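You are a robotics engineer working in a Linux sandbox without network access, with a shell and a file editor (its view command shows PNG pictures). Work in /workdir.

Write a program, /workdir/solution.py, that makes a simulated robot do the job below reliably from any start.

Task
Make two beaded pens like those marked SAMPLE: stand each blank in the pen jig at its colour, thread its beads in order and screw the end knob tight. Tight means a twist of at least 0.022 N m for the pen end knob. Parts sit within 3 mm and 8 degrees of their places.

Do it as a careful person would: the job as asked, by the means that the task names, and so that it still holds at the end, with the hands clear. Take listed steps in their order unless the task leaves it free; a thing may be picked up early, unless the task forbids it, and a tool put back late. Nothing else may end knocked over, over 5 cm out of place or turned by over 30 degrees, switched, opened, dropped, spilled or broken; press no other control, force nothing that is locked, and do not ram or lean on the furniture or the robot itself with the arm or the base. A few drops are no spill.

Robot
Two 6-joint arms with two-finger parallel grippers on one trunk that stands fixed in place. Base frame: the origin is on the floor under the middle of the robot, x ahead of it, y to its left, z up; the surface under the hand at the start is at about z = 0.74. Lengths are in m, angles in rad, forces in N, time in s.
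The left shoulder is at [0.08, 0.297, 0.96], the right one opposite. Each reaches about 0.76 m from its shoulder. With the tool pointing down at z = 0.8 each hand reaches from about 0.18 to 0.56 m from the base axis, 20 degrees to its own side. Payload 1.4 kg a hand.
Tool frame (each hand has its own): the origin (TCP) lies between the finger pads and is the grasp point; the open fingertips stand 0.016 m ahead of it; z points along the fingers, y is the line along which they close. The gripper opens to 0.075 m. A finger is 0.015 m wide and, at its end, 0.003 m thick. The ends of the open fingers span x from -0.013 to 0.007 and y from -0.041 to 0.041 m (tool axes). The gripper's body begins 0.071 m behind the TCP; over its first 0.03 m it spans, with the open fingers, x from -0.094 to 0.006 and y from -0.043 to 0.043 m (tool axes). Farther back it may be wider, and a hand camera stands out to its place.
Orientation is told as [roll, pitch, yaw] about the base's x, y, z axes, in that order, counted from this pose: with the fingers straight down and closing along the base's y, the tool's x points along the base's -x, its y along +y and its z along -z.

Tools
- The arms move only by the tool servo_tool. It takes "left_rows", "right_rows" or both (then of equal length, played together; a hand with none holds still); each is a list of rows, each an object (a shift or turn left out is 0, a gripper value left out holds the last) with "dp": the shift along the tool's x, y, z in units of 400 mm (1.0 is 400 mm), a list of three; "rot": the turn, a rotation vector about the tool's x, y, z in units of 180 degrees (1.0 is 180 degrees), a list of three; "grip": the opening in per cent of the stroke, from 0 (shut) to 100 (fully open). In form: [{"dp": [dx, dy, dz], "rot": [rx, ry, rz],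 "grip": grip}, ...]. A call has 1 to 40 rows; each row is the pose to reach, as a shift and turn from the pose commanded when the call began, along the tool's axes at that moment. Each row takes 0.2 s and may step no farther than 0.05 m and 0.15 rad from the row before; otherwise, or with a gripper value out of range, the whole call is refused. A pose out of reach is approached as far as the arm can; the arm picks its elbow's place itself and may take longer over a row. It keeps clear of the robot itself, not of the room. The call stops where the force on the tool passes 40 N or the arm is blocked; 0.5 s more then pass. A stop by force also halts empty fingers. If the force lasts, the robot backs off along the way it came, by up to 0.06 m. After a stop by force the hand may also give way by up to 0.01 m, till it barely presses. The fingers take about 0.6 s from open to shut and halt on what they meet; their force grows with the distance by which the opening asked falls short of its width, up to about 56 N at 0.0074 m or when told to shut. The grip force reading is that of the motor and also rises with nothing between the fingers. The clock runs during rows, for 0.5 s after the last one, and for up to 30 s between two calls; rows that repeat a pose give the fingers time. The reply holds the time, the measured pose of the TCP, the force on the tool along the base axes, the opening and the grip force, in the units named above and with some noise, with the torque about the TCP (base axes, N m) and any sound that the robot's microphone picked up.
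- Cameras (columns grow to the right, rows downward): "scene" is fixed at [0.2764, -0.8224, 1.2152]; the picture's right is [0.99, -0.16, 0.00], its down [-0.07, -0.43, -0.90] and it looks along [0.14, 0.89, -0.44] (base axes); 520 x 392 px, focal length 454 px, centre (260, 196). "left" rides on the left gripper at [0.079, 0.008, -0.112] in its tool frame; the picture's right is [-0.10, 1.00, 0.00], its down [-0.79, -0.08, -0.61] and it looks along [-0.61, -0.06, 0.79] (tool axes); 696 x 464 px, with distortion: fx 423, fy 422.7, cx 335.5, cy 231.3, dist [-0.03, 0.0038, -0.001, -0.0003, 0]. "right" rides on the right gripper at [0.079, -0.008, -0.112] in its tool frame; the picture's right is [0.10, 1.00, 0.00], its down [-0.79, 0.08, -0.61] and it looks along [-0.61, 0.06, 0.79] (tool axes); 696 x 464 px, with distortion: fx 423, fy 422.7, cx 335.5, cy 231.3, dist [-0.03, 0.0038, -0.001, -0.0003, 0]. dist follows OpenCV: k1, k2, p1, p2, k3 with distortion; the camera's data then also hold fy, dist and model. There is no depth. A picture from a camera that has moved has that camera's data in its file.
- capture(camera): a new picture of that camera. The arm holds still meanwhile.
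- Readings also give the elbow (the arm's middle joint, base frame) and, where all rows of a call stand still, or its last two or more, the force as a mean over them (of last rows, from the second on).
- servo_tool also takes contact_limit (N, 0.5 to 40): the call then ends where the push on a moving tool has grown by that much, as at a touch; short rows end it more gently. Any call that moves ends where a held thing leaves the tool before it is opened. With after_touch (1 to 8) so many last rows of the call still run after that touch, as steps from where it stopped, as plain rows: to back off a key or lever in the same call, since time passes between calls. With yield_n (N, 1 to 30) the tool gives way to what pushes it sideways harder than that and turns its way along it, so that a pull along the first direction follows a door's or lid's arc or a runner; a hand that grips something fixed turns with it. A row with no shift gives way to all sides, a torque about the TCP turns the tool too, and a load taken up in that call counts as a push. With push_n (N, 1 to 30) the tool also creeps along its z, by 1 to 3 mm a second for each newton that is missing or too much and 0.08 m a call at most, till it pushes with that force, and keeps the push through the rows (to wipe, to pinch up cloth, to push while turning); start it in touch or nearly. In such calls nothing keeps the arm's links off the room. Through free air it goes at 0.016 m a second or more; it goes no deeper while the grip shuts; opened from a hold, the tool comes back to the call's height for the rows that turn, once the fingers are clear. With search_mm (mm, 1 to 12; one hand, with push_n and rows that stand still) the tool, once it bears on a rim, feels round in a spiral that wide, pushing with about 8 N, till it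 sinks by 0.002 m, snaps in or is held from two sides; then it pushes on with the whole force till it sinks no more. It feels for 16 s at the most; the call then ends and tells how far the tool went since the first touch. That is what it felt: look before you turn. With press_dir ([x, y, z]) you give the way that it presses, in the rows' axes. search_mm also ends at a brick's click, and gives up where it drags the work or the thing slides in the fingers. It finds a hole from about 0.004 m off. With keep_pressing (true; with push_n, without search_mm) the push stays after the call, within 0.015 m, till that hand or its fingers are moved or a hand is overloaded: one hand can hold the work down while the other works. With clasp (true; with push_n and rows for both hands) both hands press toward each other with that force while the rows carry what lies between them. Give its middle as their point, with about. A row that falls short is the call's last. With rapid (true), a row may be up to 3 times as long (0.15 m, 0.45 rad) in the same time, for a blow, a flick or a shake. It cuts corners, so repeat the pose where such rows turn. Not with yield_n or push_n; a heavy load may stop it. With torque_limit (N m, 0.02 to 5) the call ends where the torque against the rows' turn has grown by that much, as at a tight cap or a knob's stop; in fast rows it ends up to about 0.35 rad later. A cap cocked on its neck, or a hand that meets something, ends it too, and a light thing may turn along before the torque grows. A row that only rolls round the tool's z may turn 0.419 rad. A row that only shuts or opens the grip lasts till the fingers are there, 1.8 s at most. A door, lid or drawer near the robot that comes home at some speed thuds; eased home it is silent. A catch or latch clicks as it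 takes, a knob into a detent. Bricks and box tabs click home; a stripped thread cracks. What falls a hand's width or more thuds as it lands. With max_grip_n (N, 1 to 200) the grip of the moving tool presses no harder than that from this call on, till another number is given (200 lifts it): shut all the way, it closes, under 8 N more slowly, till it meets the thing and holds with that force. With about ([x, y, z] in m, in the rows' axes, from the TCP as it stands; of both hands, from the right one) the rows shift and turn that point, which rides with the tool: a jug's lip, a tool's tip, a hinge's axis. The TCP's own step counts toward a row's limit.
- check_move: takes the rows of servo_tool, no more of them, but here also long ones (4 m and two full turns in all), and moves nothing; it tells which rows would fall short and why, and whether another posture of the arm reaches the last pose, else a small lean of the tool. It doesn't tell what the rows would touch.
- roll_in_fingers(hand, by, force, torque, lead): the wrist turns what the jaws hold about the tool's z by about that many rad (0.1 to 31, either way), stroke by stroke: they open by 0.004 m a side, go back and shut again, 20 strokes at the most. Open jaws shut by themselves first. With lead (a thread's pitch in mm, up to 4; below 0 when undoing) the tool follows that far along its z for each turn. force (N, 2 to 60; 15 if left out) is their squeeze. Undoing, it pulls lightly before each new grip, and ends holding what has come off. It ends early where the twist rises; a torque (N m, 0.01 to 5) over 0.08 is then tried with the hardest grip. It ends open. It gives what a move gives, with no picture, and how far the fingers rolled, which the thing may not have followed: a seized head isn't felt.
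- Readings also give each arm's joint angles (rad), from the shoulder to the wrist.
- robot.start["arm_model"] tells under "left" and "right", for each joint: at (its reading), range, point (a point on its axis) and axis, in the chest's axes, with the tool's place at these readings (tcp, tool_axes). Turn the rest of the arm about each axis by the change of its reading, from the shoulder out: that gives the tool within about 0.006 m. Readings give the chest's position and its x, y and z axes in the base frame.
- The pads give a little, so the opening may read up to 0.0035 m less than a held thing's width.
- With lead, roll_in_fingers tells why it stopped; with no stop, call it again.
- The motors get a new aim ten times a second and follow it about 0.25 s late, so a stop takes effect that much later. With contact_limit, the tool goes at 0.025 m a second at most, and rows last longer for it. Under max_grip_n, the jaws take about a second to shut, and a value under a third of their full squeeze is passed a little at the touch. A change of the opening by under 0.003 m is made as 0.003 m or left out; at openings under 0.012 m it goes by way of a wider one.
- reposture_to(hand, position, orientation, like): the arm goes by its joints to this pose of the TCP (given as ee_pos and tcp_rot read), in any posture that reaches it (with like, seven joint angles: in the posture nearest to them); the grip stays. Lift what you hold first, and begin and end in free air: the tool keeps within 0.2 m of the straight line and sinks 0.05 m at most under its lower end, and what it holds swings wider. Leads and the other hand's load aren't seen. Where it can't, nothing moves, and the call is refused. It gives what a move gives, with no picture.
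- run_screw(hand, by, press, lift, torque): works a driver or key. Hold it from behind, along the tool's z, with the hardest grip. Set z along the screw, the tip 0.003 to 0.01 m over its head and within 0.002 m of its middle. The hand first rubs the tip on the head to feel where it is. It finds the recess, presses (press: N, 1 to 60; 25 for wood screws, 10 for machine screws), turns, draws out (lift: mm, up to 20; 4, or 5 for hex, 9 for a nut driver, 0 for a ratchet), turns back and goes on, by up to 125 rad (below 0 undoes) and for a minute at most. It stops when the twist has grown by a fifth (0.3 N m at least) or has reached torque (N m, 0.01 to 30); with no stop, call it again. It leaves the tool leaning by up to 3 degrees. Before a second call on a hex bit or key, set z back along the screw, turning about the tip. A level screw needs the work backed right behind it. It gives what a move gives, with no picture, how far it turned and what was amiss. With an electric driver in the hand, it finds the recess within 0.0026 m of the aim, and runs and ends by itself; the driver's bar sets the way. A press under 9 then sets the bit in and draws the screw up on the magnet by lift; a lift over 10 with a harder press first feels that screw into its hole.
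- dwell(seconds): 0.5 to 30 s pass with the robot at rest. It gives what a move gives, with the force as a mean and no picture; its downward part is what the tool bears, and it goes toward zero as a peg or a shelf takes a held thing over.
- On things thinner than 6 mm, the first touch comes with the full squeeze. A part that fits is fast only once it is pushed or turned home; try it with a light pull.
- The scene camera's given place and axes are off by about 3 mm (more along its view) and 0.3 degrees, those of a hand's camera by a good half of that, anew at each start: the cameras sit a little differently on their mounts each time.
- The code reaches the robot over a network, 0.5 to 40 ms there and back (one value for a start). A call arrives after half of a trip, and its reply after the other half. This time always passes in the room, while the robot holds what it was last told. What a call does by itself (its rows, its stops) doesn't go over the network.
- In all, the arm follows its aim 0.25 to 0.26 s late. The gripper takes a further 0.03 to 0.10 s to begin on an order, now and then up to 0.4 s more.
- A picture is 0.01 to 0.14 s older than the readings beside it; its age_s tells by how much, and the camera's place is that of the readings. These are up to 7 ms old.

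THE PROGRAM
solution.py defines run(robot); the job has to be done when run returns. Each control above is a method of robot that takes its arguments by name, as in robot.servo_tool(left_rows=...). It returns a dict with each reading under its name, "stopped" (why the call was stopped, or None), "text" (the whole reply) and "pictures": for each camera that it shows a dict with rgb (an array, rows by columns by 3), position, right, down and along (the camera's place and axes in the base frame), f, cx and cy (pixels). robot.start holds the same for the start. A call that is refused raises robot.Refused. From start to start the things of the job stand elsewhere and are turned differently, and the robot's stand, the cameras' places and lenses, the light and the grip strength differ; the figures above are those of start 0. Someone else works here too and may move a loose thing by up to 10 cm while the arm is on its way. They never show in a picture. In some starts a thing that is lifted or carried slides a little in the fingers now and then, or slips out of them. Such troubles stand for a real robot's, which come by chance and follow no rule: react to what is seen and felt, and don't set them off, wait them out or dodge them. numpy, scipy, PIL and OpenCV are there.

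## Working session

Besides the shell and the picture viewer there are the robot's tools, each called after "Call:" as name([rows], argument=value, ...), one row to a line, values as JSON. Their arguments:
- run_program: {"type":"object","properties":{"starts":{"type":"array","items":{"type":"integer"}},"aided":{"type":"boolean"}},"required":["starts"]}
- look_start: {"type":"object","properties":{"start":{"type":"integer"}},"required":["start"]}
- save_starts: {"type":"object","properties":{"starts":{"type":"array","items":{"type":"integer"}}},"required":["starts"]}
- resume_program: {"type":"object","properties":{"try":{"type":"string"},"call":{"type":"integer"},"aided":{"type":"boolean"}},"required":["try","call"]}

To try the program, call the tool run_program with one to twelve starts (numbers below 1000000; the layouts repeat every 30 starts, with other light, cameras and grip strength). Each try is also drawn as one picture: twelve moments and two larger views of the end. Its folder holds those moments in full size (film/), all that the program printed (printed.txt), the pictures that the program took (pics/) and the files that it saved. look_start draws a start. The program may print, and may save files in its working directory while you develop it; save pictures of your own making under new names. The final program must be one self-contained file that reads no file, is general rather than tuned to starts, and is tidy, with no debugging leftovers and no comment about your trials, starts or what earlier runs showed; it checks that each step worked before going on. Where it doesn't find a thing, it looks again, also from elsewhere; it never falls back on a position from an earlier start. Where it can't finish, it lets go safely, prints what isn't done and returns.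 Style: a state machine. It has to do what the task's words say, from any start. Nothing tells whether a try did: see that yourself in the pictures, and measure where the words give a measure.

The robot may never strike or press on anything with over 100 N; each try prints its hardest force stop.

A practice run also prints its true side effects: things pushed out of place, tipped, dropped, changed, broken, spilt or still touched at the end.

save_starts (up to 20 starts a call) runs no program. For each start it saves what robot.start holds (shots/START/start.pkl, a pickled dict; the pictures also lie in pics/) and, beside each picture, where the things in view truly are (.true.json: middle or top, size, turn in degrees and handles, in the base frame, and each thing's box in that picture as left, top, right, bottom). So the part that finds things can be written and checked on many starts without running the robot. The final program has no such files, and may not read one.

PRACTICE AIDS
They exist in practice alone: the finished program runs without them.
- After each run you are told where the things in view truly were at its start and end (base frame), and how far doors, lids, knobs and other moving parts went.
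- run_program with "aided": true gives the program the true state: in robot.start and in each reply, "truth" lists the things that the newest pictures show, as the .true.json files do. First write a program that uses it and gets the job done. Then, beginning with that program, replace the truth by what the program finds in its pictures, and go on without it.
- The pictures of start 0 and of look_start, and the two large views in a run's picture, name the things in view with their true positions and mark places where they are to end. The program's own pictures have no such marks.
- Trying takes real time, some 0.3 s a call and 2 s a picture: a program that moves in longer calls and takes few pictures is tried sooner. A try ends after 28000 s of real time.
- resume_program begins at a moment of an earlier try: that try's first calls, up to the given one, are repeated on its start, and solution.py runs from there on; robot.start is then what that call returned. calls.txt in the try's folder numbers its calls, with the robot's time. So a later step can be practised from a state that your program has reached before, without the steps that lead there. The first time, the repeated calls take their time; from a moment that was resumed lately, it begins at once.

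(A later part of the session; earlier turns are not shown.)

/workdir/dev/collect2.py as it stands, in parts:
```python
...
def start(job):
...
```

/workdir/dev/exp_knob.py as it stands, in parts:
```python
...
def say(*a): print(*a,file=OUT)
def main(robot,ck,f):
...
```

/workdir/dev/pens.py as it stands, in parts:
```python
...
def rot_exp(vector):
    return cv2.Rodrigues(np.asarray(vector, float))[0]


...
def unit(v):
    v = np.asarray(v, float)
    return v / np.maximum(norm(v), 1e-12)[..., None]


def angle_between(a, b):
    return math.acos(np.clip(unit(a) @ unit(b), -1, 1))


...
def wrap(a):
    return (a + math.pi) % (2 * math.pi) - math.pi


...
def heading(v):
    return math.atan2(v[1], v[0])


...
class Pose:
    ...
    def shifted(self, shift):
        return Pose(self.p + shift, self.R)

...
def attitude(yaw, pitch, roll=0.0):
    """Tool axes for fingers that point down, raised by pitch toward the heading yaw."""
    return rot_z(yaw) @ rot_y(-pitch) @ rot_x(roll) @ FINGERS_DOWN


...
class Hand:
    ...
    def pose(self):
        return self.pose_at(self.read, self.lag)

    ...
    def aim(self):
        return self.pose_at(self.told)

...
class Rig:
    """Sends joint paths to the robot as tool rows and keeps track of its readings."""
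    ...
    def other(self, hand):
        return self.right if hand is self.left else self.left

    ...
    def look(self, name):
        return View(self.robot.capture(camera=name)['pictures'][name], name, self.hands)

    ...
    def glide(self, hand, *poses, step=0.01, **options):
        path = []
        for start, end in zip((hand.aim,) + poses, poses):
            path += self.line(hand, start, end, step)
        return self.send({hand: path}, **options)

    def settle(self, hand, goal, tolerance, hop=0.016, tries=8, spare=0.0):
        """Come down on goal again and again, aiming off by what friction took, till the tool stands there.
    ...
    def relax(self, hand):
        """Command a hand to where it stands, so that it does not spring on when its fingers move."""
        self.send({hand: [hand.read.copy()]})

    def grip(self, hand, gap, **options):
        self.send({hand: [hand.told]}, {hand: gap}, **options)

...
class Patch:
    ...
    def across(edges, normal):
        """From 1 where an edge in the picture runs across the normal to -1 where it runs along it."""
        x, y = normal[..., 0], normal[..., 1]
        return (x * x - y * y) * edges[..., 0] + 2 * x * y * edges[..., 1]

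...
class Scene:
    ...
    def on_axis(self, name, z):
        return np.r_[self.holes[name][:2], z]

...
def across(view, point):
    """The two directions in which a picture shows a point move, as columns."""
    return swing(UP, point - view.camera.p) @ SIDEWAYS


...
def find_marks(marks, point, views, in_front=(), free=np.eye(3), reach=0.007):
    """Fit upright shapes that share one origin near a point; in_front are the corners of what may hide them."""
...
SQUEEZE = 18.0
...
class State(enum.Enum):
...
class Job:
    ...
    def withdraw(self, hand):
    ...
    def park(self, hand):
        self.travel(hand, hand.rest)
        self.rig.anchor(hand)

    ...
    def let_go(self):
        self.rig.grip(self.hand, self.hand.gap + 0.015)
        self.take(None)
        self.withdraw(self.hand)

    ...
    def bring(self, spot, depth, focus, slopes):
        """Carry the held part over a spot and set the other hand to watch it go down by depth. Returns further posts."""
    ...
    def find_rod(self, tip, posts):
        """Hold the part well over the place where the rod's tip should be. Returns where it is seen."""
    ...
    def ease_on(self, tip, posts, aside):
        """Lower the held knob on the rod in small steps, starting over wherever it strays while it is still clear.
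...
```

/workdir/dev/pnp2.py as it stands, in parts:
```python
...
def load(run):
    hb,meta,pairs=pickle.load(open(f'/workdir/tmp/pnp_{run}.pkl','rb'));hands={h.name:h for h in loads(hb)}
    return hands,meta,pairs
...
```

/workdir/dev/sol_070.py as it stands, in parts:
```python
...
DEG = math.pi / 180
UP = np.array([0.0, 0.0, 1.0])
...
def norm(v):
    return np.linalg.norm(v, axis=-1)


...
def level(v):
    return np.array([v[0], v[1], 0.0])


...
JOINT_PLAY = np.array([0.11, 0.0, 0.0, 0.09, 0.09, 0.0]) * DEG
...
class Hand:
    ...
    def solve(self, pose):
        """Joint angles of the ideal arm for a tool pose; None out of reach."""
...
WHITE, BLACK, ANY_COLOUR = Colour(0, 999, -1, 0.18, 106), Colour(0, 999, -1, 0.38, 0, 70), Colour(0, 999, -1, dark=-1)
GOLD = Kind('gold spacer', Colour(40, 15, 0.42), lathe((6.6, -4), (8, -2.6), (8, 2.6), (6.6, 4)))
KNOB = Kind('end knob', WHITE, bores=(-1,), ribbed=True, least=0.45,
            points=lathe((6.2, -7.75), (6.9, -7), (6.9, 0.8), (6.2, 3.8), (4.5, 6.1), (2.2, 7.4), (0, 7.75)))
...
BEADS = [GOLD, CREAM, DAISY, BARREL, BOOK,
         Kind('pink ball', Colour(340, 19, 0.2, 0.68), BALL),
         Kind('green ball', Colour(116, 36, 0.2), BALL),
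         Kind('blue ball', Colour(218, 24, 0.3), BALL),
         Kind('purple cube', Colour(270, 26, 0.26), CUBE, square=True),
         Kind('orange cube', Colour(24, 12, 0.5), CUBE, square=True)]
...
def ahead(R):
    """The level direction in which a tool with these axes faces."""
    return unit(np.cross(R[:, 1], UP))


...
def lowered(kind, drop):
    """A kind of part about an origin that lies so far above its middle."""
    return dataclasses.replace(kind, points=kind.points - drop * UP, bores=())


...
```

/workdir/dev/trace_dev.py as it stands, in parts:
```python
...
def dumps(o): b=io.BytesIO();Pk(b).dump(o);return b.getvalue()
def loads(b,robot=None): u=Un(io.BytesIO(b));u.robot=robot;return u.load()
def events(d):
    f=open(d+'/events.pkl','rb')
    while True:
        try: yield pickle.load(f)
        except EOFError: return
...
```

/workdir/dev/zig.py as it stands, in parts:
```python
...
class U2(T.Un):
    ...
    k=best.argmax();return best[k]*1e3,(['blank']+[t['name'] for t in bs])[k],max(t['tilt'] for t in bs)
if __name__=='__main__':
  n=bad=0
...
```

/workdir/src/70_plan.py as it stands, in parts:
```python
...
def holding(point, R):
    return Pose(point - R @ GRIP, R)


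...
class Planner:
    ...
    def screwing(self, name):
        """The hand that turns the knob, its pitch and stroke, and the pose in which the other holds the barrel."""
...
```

Call:
resume_program(try="071_start147", call=876, aided=true)

```text
start 147: the program ran to its end; ended at 1198 s after 2 calls; force stops 0; side effects: pen end0 is still touched; picture: runs/074_start147/film.png
truly, at the start (base frame, m): pink pen blank middle [0.677, 0.014, 0.827], turned -63.0 degrees; cream ball bead middle [0.583, -0.277, 0.748], turned 33.0 degrees; gold spacer bead middle [0.395, -0.488, 0.744], turned 44.0 degrees; red book bead middle [0.486, 0.131, 0.759], turned -83.0 degrees; gold spacer bead middle [0.507, -0.281, 0.752], turned -90.0 degrees; pink ball bead middle [0.443, -0.031, 0.748], turned 22.0 degrees; teal pen blank middle [0.649, 0.068, 0.827], turned -63.0 degrees; purple cube bead middle [0.51, 0.081, 0.755], turned 71.0 degrees; yellow daisy bead middle [0.565, -0.468, 0.745], turned 10.0 degrees; white barrel bead middle [0.344, -0.299, 0.75], turned -156.0 degrees; gold spacer bead middle [0.483, -0.325, 0.752], turned -9.0 degrees; green ball bead middle [0.582, -0.091, 0.748], turned -16.0 degrees; pen end knob middle [0.491, 0.18, 0.756], turned -152.0 degrees; pen end knob middle [0.452, 0.071, 0.756], turned -77.0 degrees; blue ball bead middle [0.433, 0.171, 0.756], turned -83.0 degrees; bead board middle [0.465, 0.105, 0.746], turned -83.0 degrees
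truly, at the end (base frame, m): pink pen blank middle [0.497, -0.106, 0.828], turned -76.0 degrees; cream ball bead middle [0.497, -0.106, 0.842], turned 49.0 degrees; gold spacer bead middle [0.499, -0.175, 0.884], turned 90.0 degrees; red book bead middle [0.497, -0.107, 0.869], turned -140.0 degrees; gold spacer bead middle [0.497, -0.106, 0.854], turned -111.0 degrees; pink ball bead middle [0.497, -0.107, 0.896], turned 1.0 degrees; teal pen blank middle [0.498, -0.175, 0.828], turned -79.0 degrees; purple cube bead middle [0.498, -0.174, 0.841], turned 56.0 degrees; yellow daisy bead middle [0.498, -0.174, 0.854], turned 46.0 degrees; white barrel bead middle [0.498, -0.175, 0.869], turned -140.0 degrees; gold spacer bead middle [0.497, -0.107, 0.884], turned 6.0 degrees; green ball bead middle [0.499, -0.174, 0.896], turned -70.0 degrees; pen end knob middle [0.497, -0.176, 0.923], turned -103.0 degrees; pen end knob middle [0.496, -0.107, 0.913], turned -18.0 degrees; bead board middle [0.483, -0.35, 0.746], turned -90.0 degrees; orange cube bead middle [0.459, -0.373, 0.755], turned -90.0 degrees
[('teal p', 498, -175, 828, 0, -79.0), ('purple', 498, -174, 841, 0, 56.0), ('yellow', 498, -174, 854, 0, 46.0), ('white ', 498, -175, 869, 0, -140.0), ('gold s', 499, -175, 884, 0, 90.0), ('green ', 499, -174, 896, 0, -70.0), ('pen en', 497, -176, 923, 0, -103.0)]
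{'name': 'pen end knob', 'centre': [0.497, -0.176, 0.923], 'size': [0.014, 0.014, 0.016], 'yaw': -103.0, 'tilt': 0, 'foot_top_z': [0.915, 0.931]}
[0.4953, -0.1838, 0.9359] [0.033, -0.929, 1.337] [-1.8, 0.2, 0.0]
```

```bash
cd /workdir; rm -f tmp/a.png; python - <<'EOT'
import json,glob,numpy as np,cv2
ims=[]
for cam,c in (('right',None),('left',None)):
  for r in ('074','073','072'):
    f=sorted(glob.glob(f'runs/{r}_start147/pics/*_{cam}.png'),key=lambda f:int(f.split('/')[-1].split('_')[0]))[-1];im=cv2.imread(f)
    j=json.load(open(f[:-4]+'.json'));P=np.array([.499,-.174,.910]);d=P-j['position'];z=d@j['along'];p=np.array([d@j['right'],d@j['down']])/z*j['f']+[j['cx'],j['cy']]
    s=j['f']/z*1e-3
    p=p+(np.array([2,3])*s if cam=='right' else np.array([4,21])*s)
    a=np.radians(-4 if cam=='right' else 28);R=np.array([[np.cos(a),np.sin(a)],[-np.sin(a),np.cos(a)]])
    g=np.stack(np.meshgrid(np.linspace(1,-1,480),np.linspace(1,-1,480)),-1)@R.T*24*s+p
    t=cv2.remap(im,g.astype(np.float32),None,cv2.INTER_CUBIC);cv2.putText(t,r+cam,(4,16),0,.55,(0,255,255),1);ims.append(t)
cv2.imwrite('tmp/a.png',np.vstack([np.hstack(ims[:3]),np.hstack(ims[3:])]))
EOT
```

```text
(no output)
```

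View /workdir/tmp/a.png

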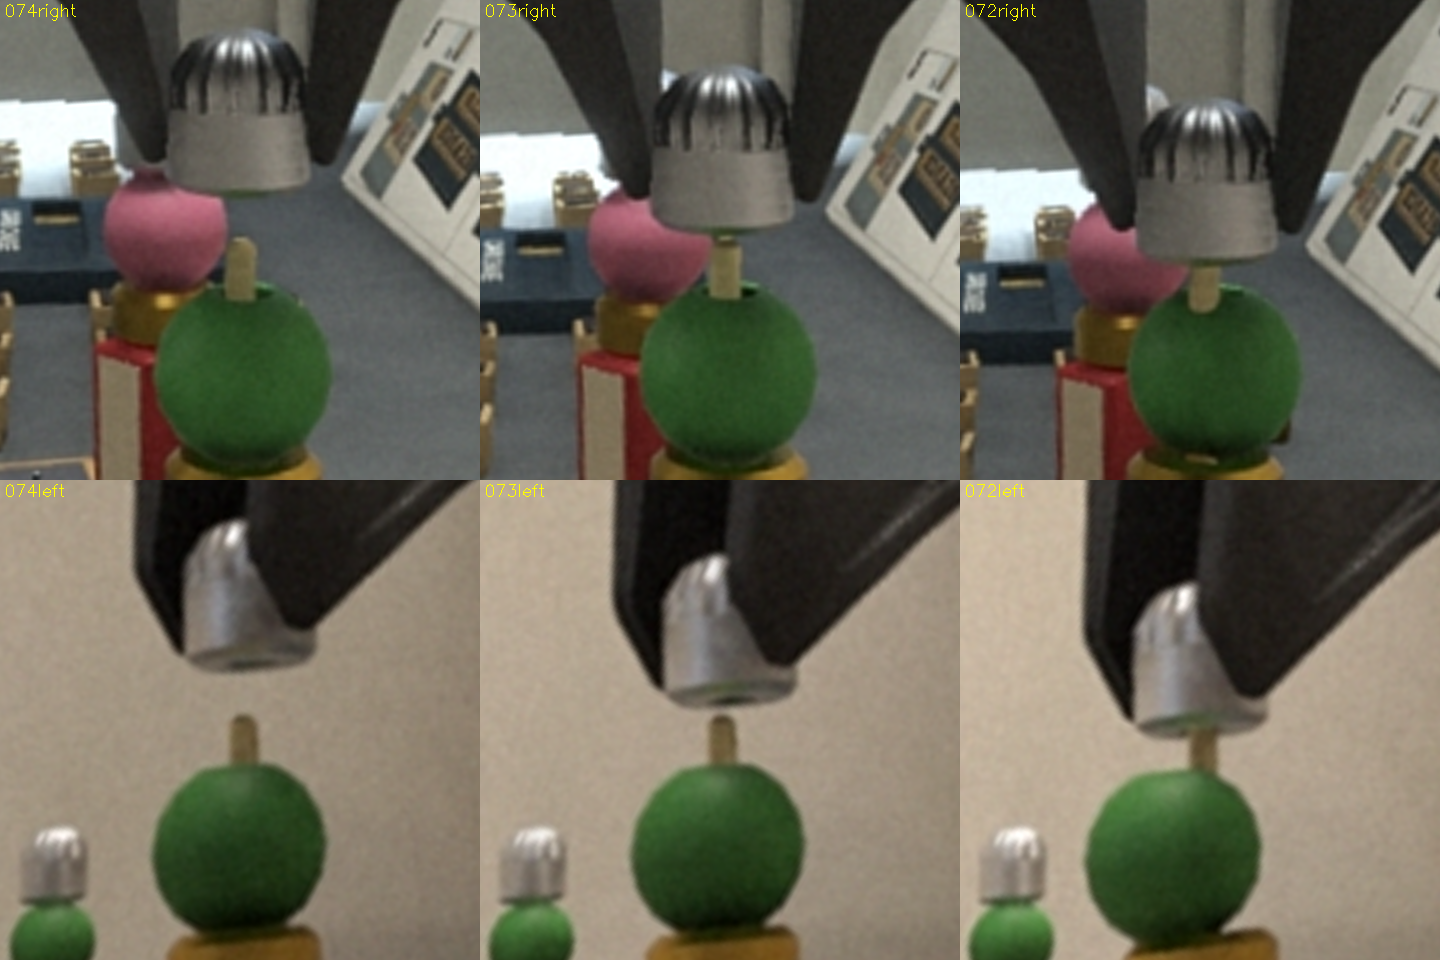

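```bash
cd /workdir; cat > solution.py <<'EOT'
import sys;sys.path.insert(0,'/workdir/dev')
from pens import *
def run(robot):
    rig=Rig(robot);hand=rig.right;out=[]
    def show(tag):
        T={}
        for cam in ('right','left'):
            for t in robot.capture(camera=cam)['truth']: T[t['name'],tuple(t['centre'])]=t
        s=sorted([t for t in T.values() if np.hypot(t['centre'][0]-.499,t['centre'][1]+.174)<.02],key=lambda t:t['centre'][2])
        out.append(tag+' '+' '.join('(%d,%d,%d|%d)'%(*np.round(np.array(t['centre'])*1e3-[498,-175,0]),t['tilt']) for t in s[:1]+s[-3:]))
    rig.relax(hand);start=hand.pose
    rig.grip(hand,.03);show('open')
    rig.settle(hand,start.shifted([.002,.003,-.0195]),.001,.006,3);rig.relax(hand)
    rig.grip(hand,0,max_grip_n=SQUEEZE);show('grip%.1f'%(hand.gap*1e3))
    d=unit(np.array([2,3,0.]));aim=hand.aim
    for k in range(1,6):
        rig.glide(hand,aim.shifted(-d*.003*k),step=.001);show('%d lag%.1f'%(3*k,(hand.pose.p-hand.aim.p)@d*1e3))
    rig.glide(hand,aim,step=.002);rig.grip(hand,.03);show('free')
    print(*out,sep='\n')
EOT
```

```text
(no output)
```

Call:
resume_program(try="071_start147", call=883, aided=true)

```text
start 147: the program ran to its end; ended at 1220 s after 30 calls; force stops 0; side effects: none; picture: runs/075_start147/film.png
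truly, at the start (base frame, m): pink pen blank middle [0.677, 0.014, 0.827], turned -63.0 degrees; cream ball bead middle [0.583, -0.277, 0.748], turned 33.0 degrees; gold spacer bead middle [0.395, -0.488, 0.744], turned 44.0 degrees; red book bead middle [0.486, 0.131, 0.759], turned -83.0 degrees; gold spacer bead middle [0.507, -0.281, 0.752], turned -90.0 degrees; pink ball bead middle [0.443, -0.031, 0.748], turned 22.0 degrees; teal pen blank middle [0.649, 0.068, 0.827], turned -63.0 degrees; purple cube bead middle [0.51, 0.081, 0.755], turned 71.0 degrees; yellow daisy bead middle [0.565, -0.468, 0.745], turned 10.0 degrees; white barrel bead middle [0.344, -0.299, 0.75], turned -156.0 degrees; gold spacer bead middle [0.483, -0.325, 0.752], turned -9.0 degrees; green ball bead middle [0.582, -0.091, 0.748], turned -16.0 degrees; pen end knob middle [0.491, 0.18, 0.756], turned -152.0 degrees; pen end knob middle [0.452, 0.071, 0.756], turned -77.0 degrees; blue ball bead middle [0.433, 0.171, 0.756], turned -83.0 degrees; bead board middle [0.465, 0.105, 0.746], turned -83.0 degrees
truly, at the end (base frame, m): pink pen blank middle [0.497, -0.106, 0.828], turned -76.0 degrees; cream ball bead middle [0.497, -0.106, 0.842], turned 49.0 degrees; gold spacer bead middle [0.496, -0.176, 0.884], turned 109.0 degrees; red book bead middle [0.497, -0.107, 0.869], turned -140.0 degrees; gold spacer bead middle [0.497, -0.106, 0.854], turned -111.0 degrees; pink ball bead middle [0.497, -0.107, 0.896], turned 1.0 degrees; teal pen blank middle [0.497, -0.175, 0.828], turned -79.0 degrees; purple cube bead middle [0.496, -0.175, 0.841], turned 84.0 degrees; yellow daisy bead middle [0.496, -0.175, 0.854], turned 74.0 degrees; white barrel bead middle [0.496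, -0.176, 0.869], turned -111.0 degrees; gold spacer bead middle [0.497, -0.107, 0.884], turned 6.0 degrees; green ball bead middle [0.497, -0.172, 0.896], turned -73.0 degrees; pen end knob middle [0.495, -0.175, 0.916], turned -103.0 degrees; pen end knob middle [0.496, -0.107, 0.913], turned -18.0 degrees; bead board middle [0.483, -0.35, 0.746], turned -90.0 degrees; orange cube bead middle [0.459, -0.373, 0.755], turned -90.0 degrees
open (1,1,828|1) (2,2,884|2) (3,5,896|2) (2,2,916|1)
grip16.8 (0,1,828|1) (0,2,884|1) (1,6,896|2) (-1,3,916|1)
3 lag0.8 (-1,1,828|1) (-1,2,884|1) (0,6,896|2) (-2,3,916|1)
6 lag1.5 (-1,0,828|1) (-1,-1,884|1) (0,3,896|1) (-2,0,916|1)
9 lag2.1 (-1,-1,828|2) (-3,-2,884|1) (-1,1,896|1) (-4,-2,916|2)
12 lag2.9 (-2,-2,828|3) (-4,-4,884|2) (-2,-1,896|2) (-5,-5,916|3)
15 lag5.0 (-2,-2,828|3) (-4,-4,884|2) (-3,-1,896|2) (-5,-5,916|3)
free (-1,0,828|1) (-2,-1,884|1) (-1,3,896|1) (-3,0,916|1)
```

```bash
cd /workdir; python - <<'EOT'
s=open('solution.py').read()
s=s.replace("for k in range(1,6):","for k in (4,6,7,8,9,10,11):").replace("show('%d lag%.1f'%(3*k,(hand.pose.p-hand.aim.p)@d*1e3))","f=robot.dwell(seconds=1.5)['right_contact_force'];show('%d lag%.1f F%.1f'%(3*k,(hand.pose.p-hand.aim.p)@d*1e3,np.array(f)@d))")
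open('solution.py','w').write(s)
EOT
```

```text
(no output)
```

Call:
resume_program(try="071_start147", call=883, aided=true)

```text
start 147: the program ran to its end; ended at 1240 s after 43 calls; force stops 0; side effects: pen end0 is still touched; picture: runs/076_start147/film.png
truly, at the start (base frame, m): pink pen blank middle [0.677, 0.014, 0.827], turned -63.0 degrees; cream ball bead middle [0.583, -0.277, 0.748], turned 33.0 degrees; gold spacer bead middle [0.395, -0.488, 0.744], turned 44.0 degrees; red book bead middle [0.486, 0.131, 0.759], turned -83.0 degrees; gold spacer bead middle [0.507, -0.281, 0.752], turned -90.0 degrees; pink ball bead middle [0.443, -0.031, 0.748], turned 22.0 degrees; teal pen blank middle [0.649, 0.068, 0.827], turned -63.0 degrees; purple cube bead middle [0.51, 0.081, 0.755], turned 71.0 degrees; yellow daisy bead middle [0.565, -0.468, 0.745], turned 10.0 degrees; white barrel bead middle [0.344, -0.299, 0.75], turned -156.0 degrees; gold spacer bead middle [0.483, -0.325, 0.752], turned -9.0 degrees; green ball bead middle [0.582, -0.091, 0.748], turned -16.0 degrees; pen end knob middle [0.491, 0.18, 0.756], turned -152.0 degrees; pen end knob middle [0.452, 0.071, 0.756], turned -77.0 degrees; blue ball bead middle [0.433, 0.171, 0.756], turned -83.0 degrees; bead board middle [0.465, 0.105, 0.746], turned -83.0 degrees
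truly, at the end (base frame, m): pink pen blank middle [0.497, -0.106, 0.828], turned -76.0 degrees; cream ball bead middle [0.497, -0.106, 0.842], turned 49.0 degrees; gold spacer bead middle [0.504, -0.17, 0.884], turned 91.0 degrees; red book bead middle [0.497, -0.107, 0.869], turned -140.0 degrees; gold spacer bead middle [0.497, -0.106, 0.854], turned -111.0 degrees; pink ball bead middle [0.497, -0.107, 0.896], turned 1.0 degrees; teal pen blank middle [0.501, -0.172, 0.828], turned -79.0 degrees; purple cube bead middle [0.502, -0.172, 0.841], turned 77.0 degrees; yellow daisy bead middle [0.502, -0.171, 0.854], turned 68.0 degrees; white barrel bead middle [0.504, -0.171, 0.869], turned -115.0 degrees; gold spacer bead middle [0.497, -0.107, 0.884], turned 6.0 degrees; green ball bead middle [0.507, -0.166, 0.895], turned -73.0 degrees; pen end knob middle [0.507, -0.168, 0.915], turned -101.0 degrees; pen end knob middle [0.496, -0.107, 0.913], turned -18.0 degrees; bead board middle [0.483, -0.35, 0.746], turned -90.0 degrees; orange cube bead middle [0.459, -0.373, 0.755], turned -90.0 degrees
open (1,1,828|1) (2,2,884|2) (3,5,896|2) (2,2,916|1)
grip16.8 (0,1,828|1) (0,2,884|1) (1,6,896|2) (-1,3,916|1)
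12 lag3.4 F0.8 (-2,-2,828|2) (-3,-4,884|2) (-2,0,896|1) (-4,-4,916|2)
18 lag7.5 F4.5 (-2,-2,828|3) (-4,-5,884|3) (-3,-2,896|2) (-5,-6,916|3)
21 lag9.2 F4.6 (-2,-2,828|3) (-5,-5,884|3) (-4,-2,897|3) (-6,-6,916|3)
24 lag10.2 F3.8 (-3,-3,829|4) (-5,-6,885|4) (-4,-3,897|3) (-6,-7,917|4)
27 lag12.7 F4.4 (-2,-3,829|3) (-3,-6,885|3) (-3,-3,897|3) (-5,-7,917|3)
30 lag12.7 F0.7 (-1,0,828|1) (-3,0,884|1) (-1,3,896|1) (-3,0,916|1)
33 lag0.6 F0.7 (-1,0,828|1) (-3,0,884|1) (-1,3,896|1) (-3,0,916|1)
free (3,3,828|4) (6,5,884|4) (9,9,895|5) (9,7,915|4)
```

```bash
cd /workdir; cp dev/sol_070.py solution.py; cat > dev/play.py <<'EOT'
import sys,glob;sys.path.insert(0,'/workdir/dev')
from zig import *
np.set_printoptions(precision=2,suppress=True)
ALL=[]
for run in sorted(sum([glob.glob(f'/workdir/runs/{a}*') for a in sys.argv[1:]],[])):
    if not os.path.exists(run+'/events.pkl'): continue
    rows=[];last=None
    for call,state,name,b,r in events(run):
        if name!='find_tip': continue
        a,k=U2(io.BytesIO(b)).load();tip,q=U2(io.BytesIO(r)).load();own,side=a[2]
        if q<.8: last=None;continue
        qq,lag,_=own.arms[own.name];s=1 if own.name=='left' else -1;rad=level(tip-[.06,.3*s,0]);t=-s*np.cross(UP,unit(rad))
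        cur=(call,tip,lag,qq[0],side.arms[side.name][0],own.name,state,a[4])
        if last and 0<call-last[0]<12 and last[5]==own.name and norm(last[4]-cur[4])<.003 and a[4]<.004:
            d=(tip-last[1])*1e3;rows.append((d@t,d@unit(rad),(lag-last[2])*JOINT_PLAY[0]*norm(rad)*1e3,(qq[0]-last[3])*norm(rad)*1e3,s,state=='start_knob',d@ahead(own.tools[own.name][0].R)))
        last=cur
    R=np.array(rows)
    if len(R)<5: continue
    ALL+=rows;o=[]
    for s in (1,-1):
        S=R[R[:,4]==s]
        if len(S)>3: k=S[:,2]@S[:,0]/(S[:,2]@S[:,2]);o.append('n%d slope %.2f sd %.2f>%.2f'%(len(S),k,np.sqrt((S[:,0]**2).mean()),(S[:,0]-k*S[:,2]).std()))
    print(os.path.basename(run),*o,sep=' | ')
R=np.array(ALL)
for nm,S in (('all',R),('knob',R[R[:,5]==1])):
    c=np.linalg.lstsq(S[:,2:4],S[:,0],rcond=None)[0];print(nm,len(S),'sd',S[:,:4].std(0),'ahead',S[:,6].std(),'coef lag,q',c,'res',(S[:,0]-S[:,2:4]@c).std())
EOT
python dev/play.py 052 055
```

```text
052_start59 | n17 slope -0.23 sd 0.65>0.58
052_start66 | n23 slope -0.31 sd 1.37>1.27
052_start71 | n5 slope -0.47 sd 0.73>0.40 | n30 slope -0.60 sd 1.32>1.05
052_start73 | n12 slope -0.06 sd 0.29>0.28
052_start75 | n8 slope -0.49 sd 0.91>0.53 | n6 slope -0.42 sd 0.36>0.12
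052_start80 | n21 slope -0.58 sd 1.07>0.78
052_start81 | n8 slope 0.17 sd 0.66>0.63 | n12 slope -0.30 sd 0.81>0.72
052_start84 | n17 slope -0.04 sd 0.41>0.34
052_start85 | n13 slope -0.53 sd 0.94>0.61 | n8 slope -0.65 sd 0.82>0.41
052_start87 | n4 slope -0.13 sd 0.54>0.51 | n30 slope -0.30 sd 1.13>0.85
055_start103 | n15 slope -0.44 sd 0.68>0.45
055_start117 | n13 slope -0.05 sd 0.46>0.45
055_start64 | n11 slope -0.18 sd 0.65>0.59
055_start72 | n10 slope -0.03 sd 0.71>0.70 | n11 slope -0.50 sd 0.74>0.56
055_start74 | n30 slope -0.21 sd 0.47>0.40 | n9 slope 0.00 sd 0.65>0.59
055_start77 | n17 slope -0.31 sd 0.71>0.53
055_start79 | n12 slope -0.22 sd 0.49>0.43
055_start82 | n15 slope -0.31 sd 0.62>0.54
055_start83 | n16 slope -0.40 sd 0.60>0.50
055_start89 | n10 slope -0.17 sd 0.60>0.53 | n4 slope -0.31 sd 0.79>0.58
all 407 sd [0.84 0.82 1.07 2.43] ahead 0.9033288820774976 coef lag,q [-0.14 -0.11] res 0.7456744816393761
knob 44 sd [0.83 0.23 1.16 2.52] ahead 0.6265927107795385 coef lag,q [-0.24 -0.13] res 0.6065987076399849
```

```bash
cd /workdir; cat > dev/play2.py <<'EOT'
import sys,glob;sys.path.insert(0,'/workdir/dev')
from zig import *
np.set_printoptions(precision=2,suppress=True)
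rows=[]
for run in sorted(sum([glob.glob(f'/workdir/runs/{a}*') for a in sys.argv[1:]],[])):
    if not os.path.exists(run+'/events.pkl'): continue
    last=None
    for call,state,name,b,r in events(run):
        if state not in('thread','start_knob') or name not in('register','follow_held','find_tip'): continue
        a,k=U2(io.BytesIO(b)).load()
        if name=='register': c0=a[0].camera.p;continue
        if name=='follow_held': c1=a[2][-1].camera.p;continue
        tip,q=U2(io.BytesIO(r)).load();own,side=a[2];c2=side.camera.p
        if q<.8: last=None;continue
        s=np.cross(unit(level(tip-c0)),UP);so=np.cross(unit(level(tip-own.camera.p)),UP);tool=own.tools[own.name][0];part=(a[3].min(0)+a[3].max(0))/2
        sg=1 if own.name=='left' else -1;rad=level(tip-[.06,.3*sg,0]);t=-sg*np.cross(UP,unit(rad))
        cur=dict(call=call,c0=c0,hand=own.name,lag=own.arms[own.name][1]*JOINT_PLAY[0]*norm(rad),a=c1-c0,b=part-tool.p-(c2-c1),c=tip-(c2-c0),tip=tip,h=(a[3].min(0)-tip)[2])
        if last and 0<call-last['call']<12 and last['hand']==own.name and norm(last['c0']-c0)<.0005 and a[4]<.004 and cur['h']>.002:
            D=lambda k:(cur[k]-last[k])*1e3
            rows.append((D('a')@s,D('b')@s,D('c')@s,D('tip')@so,D('lag')*(t@s),D('lag')*(t@so),abs(t@s),abs(t@so),state=='start_knob',last['h']<.009))
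        last=cur
R=np.array(rows);rs=lambda x:1.48*np.median(abs(x),0)
for nm,S in (('beads',R[R[:,8]==0]),('knob',R[R[:,8]==1]),('low',R[R[:,9]==1]),('t across watcher',R[R[:,6]>.8]),('t along watcher',R[R[:,6]<.4]),('t across own',R[R[:,7]>.8]),('t along own',R[R[:,7]<.4])):
    print(nm,len(S),'fingers,part,tip,own: rms',np.sqrt((S[:,:4]**2).mean(0)),'robust',rs(S[:,:4]),'slope a/lag %.2f own/lag %.2f'%(S[:,0]@S[:,4]/(S[:,4]@S[:,4]),S[:,3]@S[:,5]/(S[:,5]@S[:,5])),'corr ab %.2f'%np.corrcoef(S[:,0],S[:,1])[0,1])
EOT
python dev/play2.py 049 05
```

```text
beads 468 fingers,part,tip,own: rms [1.08 1.29 0.51 0.74] robust [0.34 0.18 0.22 0.49] slope a/lag -0.13 own/lag -0.27 corr ab 0.74
knob 66 fingers,part,tip,own: rms [0.51 0.41 0.29 0.5 ] robust [0.38 0.24 0.21 0.45] slope a/lag -0.41 own/lag -0.42 corr ab -0.14
low 197 fingers,part,tip,own: rms [0.34 0.84 0.63 0.59] robust [0.31 0.19 0.22 0.46] slope a/lag 0.02 own/lag -0.07 corr ab 0.02
t across watcher 17 fingers,part,tip,own: rms [0.68 0.22 0.44 0.59] robust [0.61 0.24 0.21 0.44] slope a/lag -0.50 own/lag -0.73 corr ab -0.13
t along watcher 260 fingers,part,tip,own: rms [0.37 0.76 0.47 0.74] robust [0.36 0.22 0.24 0.5 ] slope a/lag -0.26 own/lag -0.25 corr ab 0.16
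t across own 450 fingers,part,tip,own: rms [1.1  1.24 0.52 0.75] robust [0.34 0.17 0.23 0.49] slope a/lag -0.15 own/lag -0.26 corr ab 0.78
t along own 0 fingers,part,tip,own: rms [nan nan nan nan] robust [nan nan nan nan] slope a/lag nan own/lag nan corr ab nan/workdir/dev/play2.py:24: RuntimeWarning: Mean of empty slice.
  print(nm,len(S),'fingers,part,tip,own: rms',np.sqrt((S[:,:4]**2).mean(0)),'robust',rs(S[:,:4]),'slope a/lag %.2f own/lag %.2f'%(S[:,0]@S[:,4]/(S[:,4]@S[:,4]),S[:,3]@S[:,5]/(S[:,5]@S[:,5])),'corr ab %.2f'%np.corrcoef(S[:,0],S[:,1])[0,1])
numpy/_core/_methods.py:136: RuntimeWarning: invalid value encountered in divide
  ret = um.true_divide(
numpy/_core/fromnumeric.py:3860: RuntimeWarning: Mean of empty slice.
  return _methods._mean(a, axis=axis, dtype=dtype,
/workdir/dev/play2.py:24: RuntimeWarning: invalid value encountered in scalar divide
  print(nm,len(S),'fingers,part,tip,own: rms',np.sqrt((S[:,:4]**2).mean(0)),'robust',rs(S[:,:4]),'slope a/lag %.2f own/lag %.2f'%(S[:,0]@S[:,4]/(S[:,4]@S[:,4]),S[:,3]@S[:,5]/(S[:,5]@S[:,5])),'corr ab %.2f'%np.corrcoef(S[:,0],S[:,1])[0,1])
numpy/lib/_function_base_impl.py:571: RuntimeWarning: Mean of empty slice.
  avg = a.mean(axis, **keepdims_kw)
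numpy/lib/_function_base_impl.py:3057: RuntimeWarning: Degrees of freedom <= 0 for slice
  c = cov(x, y, rowvar, dtype=dtype)
numpy/lib/_function_base_impl.py:2914: RuntimeWarning: divide by zero encountered in divide
  c *= np.true_divide(1, fact)
numpy/lib/_function_base_impl.py:2914: RuntimeWarning: invalid value encountered in multiply
  c *= np.true_divide(1, fact)
```

```bash
cd /workdir; grep -n "def screwing" -A48 src/70_plan.py; grep -n "^def holding" -A6 src/*.py; grep -n "^def meeting" -A10 src/*.py; grep -n "^def attitude" -A6 src/*.py
cat > dev/knob5.py <<'EOT'
import sys;sys.path.insert(0,'/workdir/dev')
import exp_knob
from exp_knob import *
def jam(self,nx,ny):
    rig, hand = self.rig, self.hand
    tip = self.scene.on_axis(self.name, TIP)
    posts=self.bring(tip, self.descent, tip, ROD_SLOPES)
    for k in range(4):
        self.ease_on(self.find_rod(tip,posts),posts,np.array([nx,ny,0])*MM*(1-.15*k));rig.glide(hand,self.seated,step=.002)
        b=state(self);say('on',*b[1][-3:],'zig%.1f'%b[2])
        if b[0][-1]['centre'][2]<.917: break
        rig.glide(hand,hand.aim.shifted(.015*UP),step=.004)
    self.exits[hand]=.035*UP;self.scene.pens[self.name].append(KNOB);self.let_go();self.park(rig.other(hand));self.park(hand)
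    self.state=State.TIGHTEN;self.step=(self.name,6)
    open('ck/jam.pkl','wb').write(trace_dev.dumps((self,rig.robot.calls)));say('calls',rig.robot.calls)
    return b
def make(ck,nx,ny):
  def f(self):
    b=jam(self,nx,ny);rig=self.rig
    if b[2]<2: return
    hand,pitch,first,last,hold=self.planner.screwing(self.name);self.hand=hand
    say(hand.name,np.degrees([pitch,first,last]))
    centre=self.scene.on_axis(self.name,.896)
    for force,roll in((18,0),(40,0),(40,8),(200,8)):
        d=level(np.array(b[0][-2]['centre'])-b[0][-1]['centre']);mid=(first+last)/2
        yaw=np.clip(mid+wrap(2*(heading(d)+math.pi/2-mid))/2,last,first)
        R=attitude(yaw,pitch);side=R[:,1]*np.sign(R[:,1]@d);R=rot_exp(np.cross(UP,side)*roll*DEG)@R
        self.go(hand,holding(centre+.04*UP,R),.034);self.exits[hand]=.04*UP
        view=rig.look(hand.name);c=find_marks([self.scene.pens[self.name][-2]],centre,[view],free=across(view,centre),reach=.011).pose.p
        rig.settle(hand,holding(c,R),.001,.006,3);rig.relax(hand);rig.grip(hand,0,max_grip_n=force);rig.robot.dwell(seconds=2);g=hand.gap;m=state(self)
        rig.grip(hand,.034);self.withdraw(hand);b=state(self)
        say(force,roll,'off%.0f'%(angle_between(side,d)/DEG),'gap%.1f'%(g*1e3),*m[1][-3:],'>',*b[1][-3:],'zig%.1f'%b[2])
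        if b[2]<1.5: break
  return lambda robot: exp_knob.main(robot,'/workdir/runs/'+ck,f)
EOT
cat > solution.py <<'EOT'
import sys;sys.path.insert(0,'/workdir/dev')
import knob5
run=knob5.make('045_start45/ck/663_start_knob.pkl',1.6,1.6)
EOT
python -c "import solution"
```

```text
254:    def screwing(self, name):
255-        """The hand that turns the knob, its pitch and stroke, and the pose in which the other holds the barrel."""
256-        space = Space(self.scene.tall_solids(name))
257-        knob = [self.scene.on_axis(name, TIP + rise) for rise in (0.035, 0.002)]
258-        barrel = self.scene.on_axis(name, JIG_TOP + 0.0145)
259-        options = []
260-        for worker, pitch in itertools.product(self.rig.hands, np.array([62, 66, 70]) * DEG):
261-            holder = self.rig.other(worker)
262-            holds = headings(holder, pitch, [barrel], self.scene.space(name), 0.036, self.resting(holder))
263-            for yaw in sorted(holds, key=holds.get)[::-1][:8:2]:
264-                hold = holding(barrel - 0.0035 * ahead(attitude(yaw, pitch)), attitude(yaw, pitch))
265-                q = holder.joints_for(hold)
266-                if q is None:
267-                    continue
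268-                for slope in np.array([25, 35, 45, 60]) * DEG:
269-                    yaws = headings(worker, slope, knob, space, 0.03, holder.spheres(q, 0.034))
270-                    first, last = longest_stroke([own for own in yaws if (own - yaw) * holder.side > 25 * DEG])
271-                    merit = first - last + 0.5 * holds[yaw] + 5 * pitch - 0.4 * abs(slope - 0.6)
272-                    options.append((merit, worker, slope, first, last, hold))
273-        options = [option for option in options if option[3] - option[4] > 0.5]
274-        if not options:
275-            raise Setback(f'no room to screw the {name} pen tight')
276-        return max(options, key=lambda option: option[0])[1:]
277-
278-
279-def lift_of(part):
280-    """How far a part is raised to get it clear of its place."""
281-    return 0.075 if part.kind.blank else 0.05
src/70_plan.py:14:def holding(point, R):
src/70_plan.py-15-    return Pose(point - R @ GRIP, R)
src/70_plan.py-16-
src/70_plan.py-17-
src/70_plan.py-18-def ahead(R):
src/70_plan.py-19-    """The level direction in which a tool with these axes faces."""
src/70_plan.py-20-    return unit(np.cross(R[:, 1], UP))
src/10_geom.py:59:def meeting(points, directions, expected):
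src/10_geom.py-60-    """Slide points along their lines till they are nearest to each other, and somewhat to where they are expected."""
src/10_geom.py-61-    along = np.array([np.outer(d, d) for d in unit(directions)])
src/10_geom.py-62-    across = np.eye(3) - along
src/10_geom.py-63-    middle = np.linalg.solve(across.sum(0) + 0.1 * np.eye(3), np.einsum('nij,nj->i', across, points) + 0.1 * expected)
src/10_geom.py-64-    return points + np.einsum('nij,nj->ni', along, middle - points)
src/10_geom.py-65-
src/10_geom.py-66-
src/10_geom.py-67-@dataclass
src/10_geom.py-68-class Pose:
src/10_geom.py-69-    p: np.ndarray
src/10_geom.py:97:def attitude(yaw, pitch, roll=0.0):
src/10_geom.py-98-    """Tool axes for fingers that point down, raised by pitch toward the heading yaw."""
src/10_geom.py-99-    return rot_z(yaw) @ rot_y(-pitch) @ rot_x(roll) @ FINGERS_DOWN
src/10_geom.py-100-
src/10_geom.py-101-
```

Call:
resume_program(try="045_start45", call=663, aided=true)

```text
start 45: the program ran to its end; ended at 877 s after 104 calls; force stops 0; side effects: none; picture: runs/077_start45/film.png
truly, at the start (base frame, m): pink pen blank middle [0.651, 0.131, 0.827], turned -74.0 degrees; cream ball bead middle [0.533, -0.099, 0.748], turned -9.0 degrees; gold spacer bead middle [0.386, -0.283, 0.752], turned -91.0 degrees; red book bead middle [0.554, 0.204, 0.751], turned 157.0 degrees; gold spacer bead middle [0.626, -0.025, 0.744], turned -12.0 degrees; pink ball bead middle [0.317, 0.021, 0.748], turned 30.0 degrees; teal pen blank middle [0.635, 0.189, 0.827], turned -74.0 degrees; purple cube bead middle [0.516, 0.192, 0.755], turned -166.0 degrees; yellow daisy bead middle [0.434, -0.284, 0.753], turned -91.0 degrees; white barrel bead middle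 [0.375, -0.001, 0.75], turned 53.0 degrees; gold spacer bead middle [0.388, -0.191, 0.752], turned -91.0 degrees; green ball bead middle [0.652, 0.031, 0.748], turned -92.0 degrees; pen end knob middle [0.495, 0.302, 0.756], turned 147.0 degrees; pen end knob middle [0.458, 0.202, 0.756], turned -90.0 degrees; orange cube bead middle [0.387, -0.237, 0.755], turned -91.0 degrees; blue ball bead middle [0.458, 0.294, 0.756], turned -90.0 degrees
truly, at the end (base frame, m): pink pen blank middle [0.499, 0.044, 0.828], turned -128.0 degrees; cream ball bead middle [0.499, 0.043, 0.842], turned 17.0 degrees; gold spacer bead middle [0.5, 0.043, 0.854], turned -117.0 degrees; red book bead middle [0.5, 0.042, 0.869], turned 111.0 degrees; gold spacer bead middle [0.498, -0.026, 0.884], turned -9.0 degrees; pink ball bead middle [0.501, 0.042, 0.896], turned 139.0 degrees; teal pen blank middle [0.498, -0.026, 0.828], turned -58.0 degrees; purple cube bead middle [0.498, -0.026, 0.841], turned 140.0 degrees; yellow daisy bead middle [0.498, -0.025, 0.854], turned -57.0 degrees; white barrel bead middle [0.498, -0.026, 0.869], turned 45.0 degrees; gold spacer bead middle [0.5, 0.042, 0.884], turned -123.0 degrees; green ball bead middle [0.497, -0.026, 0.896], turned -98.0 degrees; pen end knob middle [0.495, 0.302, 0.756], turned 146.0 degrees; pen end knob middle [0.501, 0.042, 0.916], turned -80.0 degrees; pen blank holder middle [0.639, 0.16, 0.76], turned -74.0 degrees; bead board middle [0.481, 0.225, 0.746], turned -90.0 degrees
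on (2,-3,884|2) (1,-4,896|2) (3,-2,917|1) zig1.1
on (3,0,884|0) (1,-6,896|4) (2,0,916|0) zig6.4
calls 730
right [ 45.   94.3 -10.7]
18 0 off0 gap17.2 (-3,-5,884|3) (-2,-9,897|4) (-4,-6,916|3) > (1,-1,884|0) (4,-4,896|4) (2,0,916|0) zig3.8
40 0 off0 gap16.8 (5,-5,884|3) (7,-8,896|3) (7,-6,915|4) > (1,-2,884|1) (2,-5,896|5) (1,-2,916|1) zig2.2
40 8 off0 gap16.5 (2,-4,884|2) (3,-4,896|4) (3,-4,916|2) > (3,-3,884|2) (4,-3,896|2) (4,-3,916|2) zig0.9

SUM calls 767 t 877 real 152 pens {'pink': 6, 'teal': 5} tight set() setbacks []
```

```bash
cd /workdir; cp dev/sol_070.py solution.py; sed -n 18,62p src/70_plan.py; cat > dev/skew.py <<'EOT'
import sys,glob;sys.path.insert(0,'/workdir/dev')
from trace_dev import *
import zig
np.set_printoptions(precision=2,suppress=True)
ANYKNOB=dataclasses.replace(KNOB,colour=ANY_COLOUR)
def parts(view,centre,top,below,knobkind=KNOB):
    free=across(view,centre);s=np.cross(unit(level(centre-view.camera.p)),UP)
    d1=.0125+top.height/2;d2=d1+(top.height+below.height)/2
    b=find_marks([lowered(top,d1)],centre,[view],[KNOB.points+centre],free)
    k=find_marks([knobkind],centre,[view],(),free)
    g=find_marks([lowered(below,d2)],centre,[view],[lowered(top,d1).points+b.pose.p],free)
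    return s,[(f.pose.p-centre)@s*1e3 for f in(k,b,g)],[f.quality for f in(k,b,g)],d1/d2
if __name__=='__main__':
  rows=[]
  for run in sorted(sum([glob.glob(f'/workdir/runs/{a}*') for a in sys.argv[1:]],[])):
    if not os.path.exists(run+'/events.pkl'): continue
    pair=[]
    for call,state,name,b,r in events(run):
        if state!='tighten' or name!='find_marks': continue
        try: a,k=loads(b);fit=loads(r)
        except Exception as e: continue
        if len(a[0])!=2: continue
        v=a[2][0];top=next(x for x in BEADS if x.name==a[0][0].name)
        if v.rgb is None: continue
        pair.append(parts(v,fit.pose.p,top,GOLD))
        if len(pair)==2:
            S=np.array([p[0] for p in pair])[:,:2];o=[]
            for f in(lambda x,w:x[1]-x[0],lambda x,w:x[1]-x[2],lambda x,w:x[1]-(1-w)*x[0]-w*x[2]):
                m=np.array([f(p[1],p[3]) for p in pair]);o.append(norm(np.linalg.solve(S.T@S+.1*np.eye(2),S.T@m)))
            q=np.min([p[2] for p in pair],0);rows.append((*o,*q))
            if max(o)>1.7 or q.min()<.4: print(os.path.basename(run),call,np.array(o),'q',q,np.array([p[1] for p in pair]).ravel(),'ang%.0f'%(angle_between(pair[0][0],pair[1][0])/DEG))
            pair=[]
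  R=np.array(rows);print(len(R));print(np.percentile(R,[5,50,90,97],axis=0))
EOT
ls runs/*/v 2>/dev/null | grep runs | cut -d/ -f2 | cut -d_ -f1 | uniq -c | tr '\n' ' '; timeout 550 python dev/skew.py 045 049 05
```

```text
def ahead(R):
    """The level direction in which a tool with these axes faces."""
    return unit(np.cross(R[:, 1], UP))


def headings(hand, pitch, points, space, gap, theirs):
    """The headings from which a hand can bring its grip to these points and back off from the last, each with its merit."""
    radial = heading(points[0] - hand.base)
    found = {}
    for turn in np.arange(-15, 16) * YAW_STEP:
        R = attitude(radial + turn, pitch)
        joints = [hand.joints_for(holding(point, R), 0.1) for point in points]
        if all(q is not None for q in joints):
            spheres = hand.spheres(joints[-1], gap)
            room = min(space.clearance(np.vstack([spheres, spheres - np.r_[BACK_OFF * ahead(R), 0]])),
                       separation(spheres, theirs) - 0.006)
            if room > 0.005:
                found[radial + turn] = (25 * min(room, 0.02) + 2 * min(0.4, *map(hand.freedom, joints))
                                        - 150 * hand.strain(joints[-1]) - 0.3 * abs(turn))
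    return found


def headings_from(hand, pose, centre, space, theirs):
    """The steps of a clockwise turn of the tool about an upright axis, as far as it is free, to a sixth of a turn."""
    turns = []
    for turn in -np.arange(1, 9) * YAW_STEP:
        q = hand.joints_for(pose.turned(rot_z(turn), centre), 0.07)
        if q is None or min(space.clearance(hand.spheres(q, 0.03)), separation(hand.spheres(q, 0.03), theirs)) < 0.003:
            break
        turns.append(turn)
    if not turns:
        raise Setback(f'the {hand.name} hand has no room to turn')
    return turns


def longest_stroke(yaws):
    """The first and the last heading of the longest clockwise run, of at most a third of a turn."""
    runs = [(first, last) for i, last in enumerate(yaws) for steps, first in enumerate(yaws[i:i + 18])
            if first - last < (steps + 0.5) * YAW_STEP]
    return max(runs, key=lambda run: run[0] - run[1] - 0.01 * abs(sum(run) / 2 - np.mean(yaws)), default=(0, 0))


@dataclass
class Grasp:
    hand: Hand
      1 021       1 022       1 023       4 025      12 026       5 027       4 028       1 029       1 030       1 031       1 032       1 033       1 034       6 035       2 038       8 039       4 041       6 043       1 044       1 045       1 046       1 047       1 048       8 049      10 052       1 053       1 054      10 055       1 057       1 058       1 059       1 060       1 061       1 062       1 063       1 067       1 068       1 069       1 077 045_start45 703 [2.97 2.58 2.63] q [-0.    0.36  0.  ] [-0.31  2.78  0.    0.    0.07  1.49] ang112
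045_start45 794 [0.4  0.51 0.45] q [0.61 1.58 0.  ] [-0.01  0.43  0.   -0.15 -0.03 -0.47] ang75
049_start34 680 [1.18 0.7  0.32] q [0.64 1.78 0.01] [-0.   -0.25  0.16  1.13 -0.07 -0.79] ang104
049_start34 768 [0.87 0.44 0.59] q [1.28 1.84 0.  ] [-0.01  0.29  0.    0.25 -0.63 -0.27] ang83
049_start38 763 [0.07 0.89 0.58] q [-0.    0.66  0.  ] [ 0.18  0.12  0.    0.    0.07 -0.86] ang105
049_start38 851 [0.64 0.65 0.61] q [1.04 1.76 0.12] [ 0.18 -0.35 -0.25  0.22 -0.34  0.37] ang76
049_start39 717 [0.4  0.61 0.5 ] q [-0.    0.24  0.  ] [-0.25  0.13  0.   -0.    0.1  -0.49] ang112
049_start39 806 [0.29 0.43 0.35] q [1.33 1.67 0.03] [ 0.   -0.29  0.13 -0.   -0.    0.35] ang64
049_start51 878 [0.25 3.16 2.01] q [0.   0.   0.26] [ 0.12 -0.13 -0.88  0.    0.    3.43] ang117
049_start51 977 [0.43 0.52 0.48] q [1.08 1.72 0.08] [-0.01  0.38 -0.01  0.12 -0.07  0.26] ang76
049_start53 949 [0.09 0.56 0.32] q [0.   0.23 0.  ] [-0.02 -0.    0.    0.   -0.1  -0.69] ang110
049_start53 1032 [0.94 0.33 0.26] q [1.71 1.58 0.39] [ 0.03 -0.43 -0.78  0.33 -0.67 -0.85] ang73
049_start56 720 [0.65 1.02 0.87] q [-0.    0.69  0.  ] [ 0.08  0.72  0.   -0.01  0.1  -0.51] ang111
049_start56 811 [1.54 0.63 0.76] q [0.54 1.7  0.  ] [-0.13  0.67  0.   -0.13 -1.62 -1.81] ang89
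052_start59 1123 [0.48 0.65 0.45] q [1.52 1.83 0.24] [-0.59 -0.06 -0.04  0.01  0.15  0.84] ang68
052_start66 798 [0.05 0.23 0.14] q [0.   0.01 0.25] [-0.01 -0.07 -0.18  0.    0.04 -0.13] ang118
052_start71 884 [0.06 0.4  0.25] q [0.   0.   0.21] [-0.04  0.02  0.02  0.    0.    0.41] ang118
052_start71 998 [0.55 0.36 0.03] q [1.27 1.53 0.16] [-0.01 -0.53 -0.88  0.11 -0.3  -0.55] ang75
052_start73 719 [0.45 0.91 0.74] q [0. 0. 0.] [-0.36  0.09 -0.83  0.    0.    0.  ] ang119
052_start75 696 [1.05 1.5  1.17] q [ 0. -0.  0.] [ 0.99 -0.06  0.    0.   -0.28  1.32] ang104
052_start80 822 [0.1  0.6  0.41] q [1.28 2.01 0.29] [-0.08 -0.02 -0.53  0.01  0.11 -0.42] ang71
052_start80 1076 [0.47 0.43 0.37] q [0.97 1.39 0.  ] [ 0.23 -0.27  0.   -0.   -0.08  0.38] ang62
052_start81 739 [0.6  0.57 0.34] q [0.79 1.83 0.15] [-0.05  0.23 -0.17  0.52 -0.1  -0.53] ang98
052_start81 821 [0.58 0.52 0.54] q [1.43 1.78 0.33] [-0.39  0.14 -0.23 -0.01 -0.19  0.12] ang69
052_start84 725 [3.91 1.19 0.76] q [0.72 1.54 0.28] [ 0.51 -0.19 -0.77  3.98  0.1  -0.87] ang110
052_start84 807 [0.55 0.63 0.51] q [1.23 1.8  0.3 ] [-0.05  0.32  0.65 -0.05 -0.3   0.4 ] ang54
052_start85 812 [0.63 0.6  0.19] q [1.14 1.67 0.28] [ 0.18  0.17 -0.1  -0.01  0.64  1.14] ang69
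052_start85 921 [0.51 0.34 0.39] q [1.28 1.85 0.02] [-0.47  0.03 -0.35 -0.02  0.36  0.25] ang69
055_start103 742 [0.41 0.61 0.54] q [0. 0. 0.] [-0.36  0.06 -0.56  0.    0.    0.  ] ang118
055_start117 935 [0.28 0.89 0.47] q [1.2  1.6  0.04] [ 0.06 -0.25 -1.2  -0.   -0.18 -0.32] ang60
055_start64 731 [0.28 0.54 0.33] q [1.15 1.9  0.01] [ 0.01 -0.27 -0.22  0.05  0.01 -0.59] ang102
055_start64 812 [0.43 0.12 0.08] q [1.22 1.64 0.05] [-0.09 -0.44 -0.53 -0.22 -0.08 -0.03] ang61
055_start72 780 [0.18 0.38 0.31] q [0. 0. 0.] [-0.12  0.06 -0.32  0.    0.    0.  ] ang118
055_start74 944 [0.32 4.05 2.53] q [0. 0. 0.] [-0.29  0.04  0.    0.    0.    4.3 ] ang110
055_start74 1043 [0.62 0.32 0.43] q [ 1.06  1.47 -0.03] [ 0.   -0.57 -0.25  0.02  0.18  0.15] ang66
055_start77 718 [0.82 0.74 0.76] q [ 0.    0.19 -0.  ] [-0.17  0.71  0.    0.   -0.08 -0.24] ang111
055_start79 717 [0.55 0.55 0.55] q [-0.    1.24  0.  ] [ 0.01 -0.29  0.04 -0.5   0.09 -0.5 ] ang109
055_start82 830 [0.84 0.99 0.66] q [1.23 1.68 0.08] [-0.02 -0.17  0.87  0.72 -0.2  -0.2 ] ang69
055_start83 726 [5.93 1.03 1.65] q [0.55 1.13 0.1 ] [-0.1  -0.07 -0.62  6.45  0.06 -0.79] ang105
055_start89 851 [0.44 0.55 0.29] q [1.14 1.87 0.08] [-0.36  0.09  0.6   0.05  0.07  0.59] ang56
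52
[[ 0.08  0.23  0.11 -0.    0.    0.  ]
 [ 0.55  0.6   0.46  1.05  1.59  0.09]
 [ 1.05  1.03  0.86  1.48  1.83  0.96]
 [ 3.41  2.85  2.25  1.68  1.89  1.43]]
```

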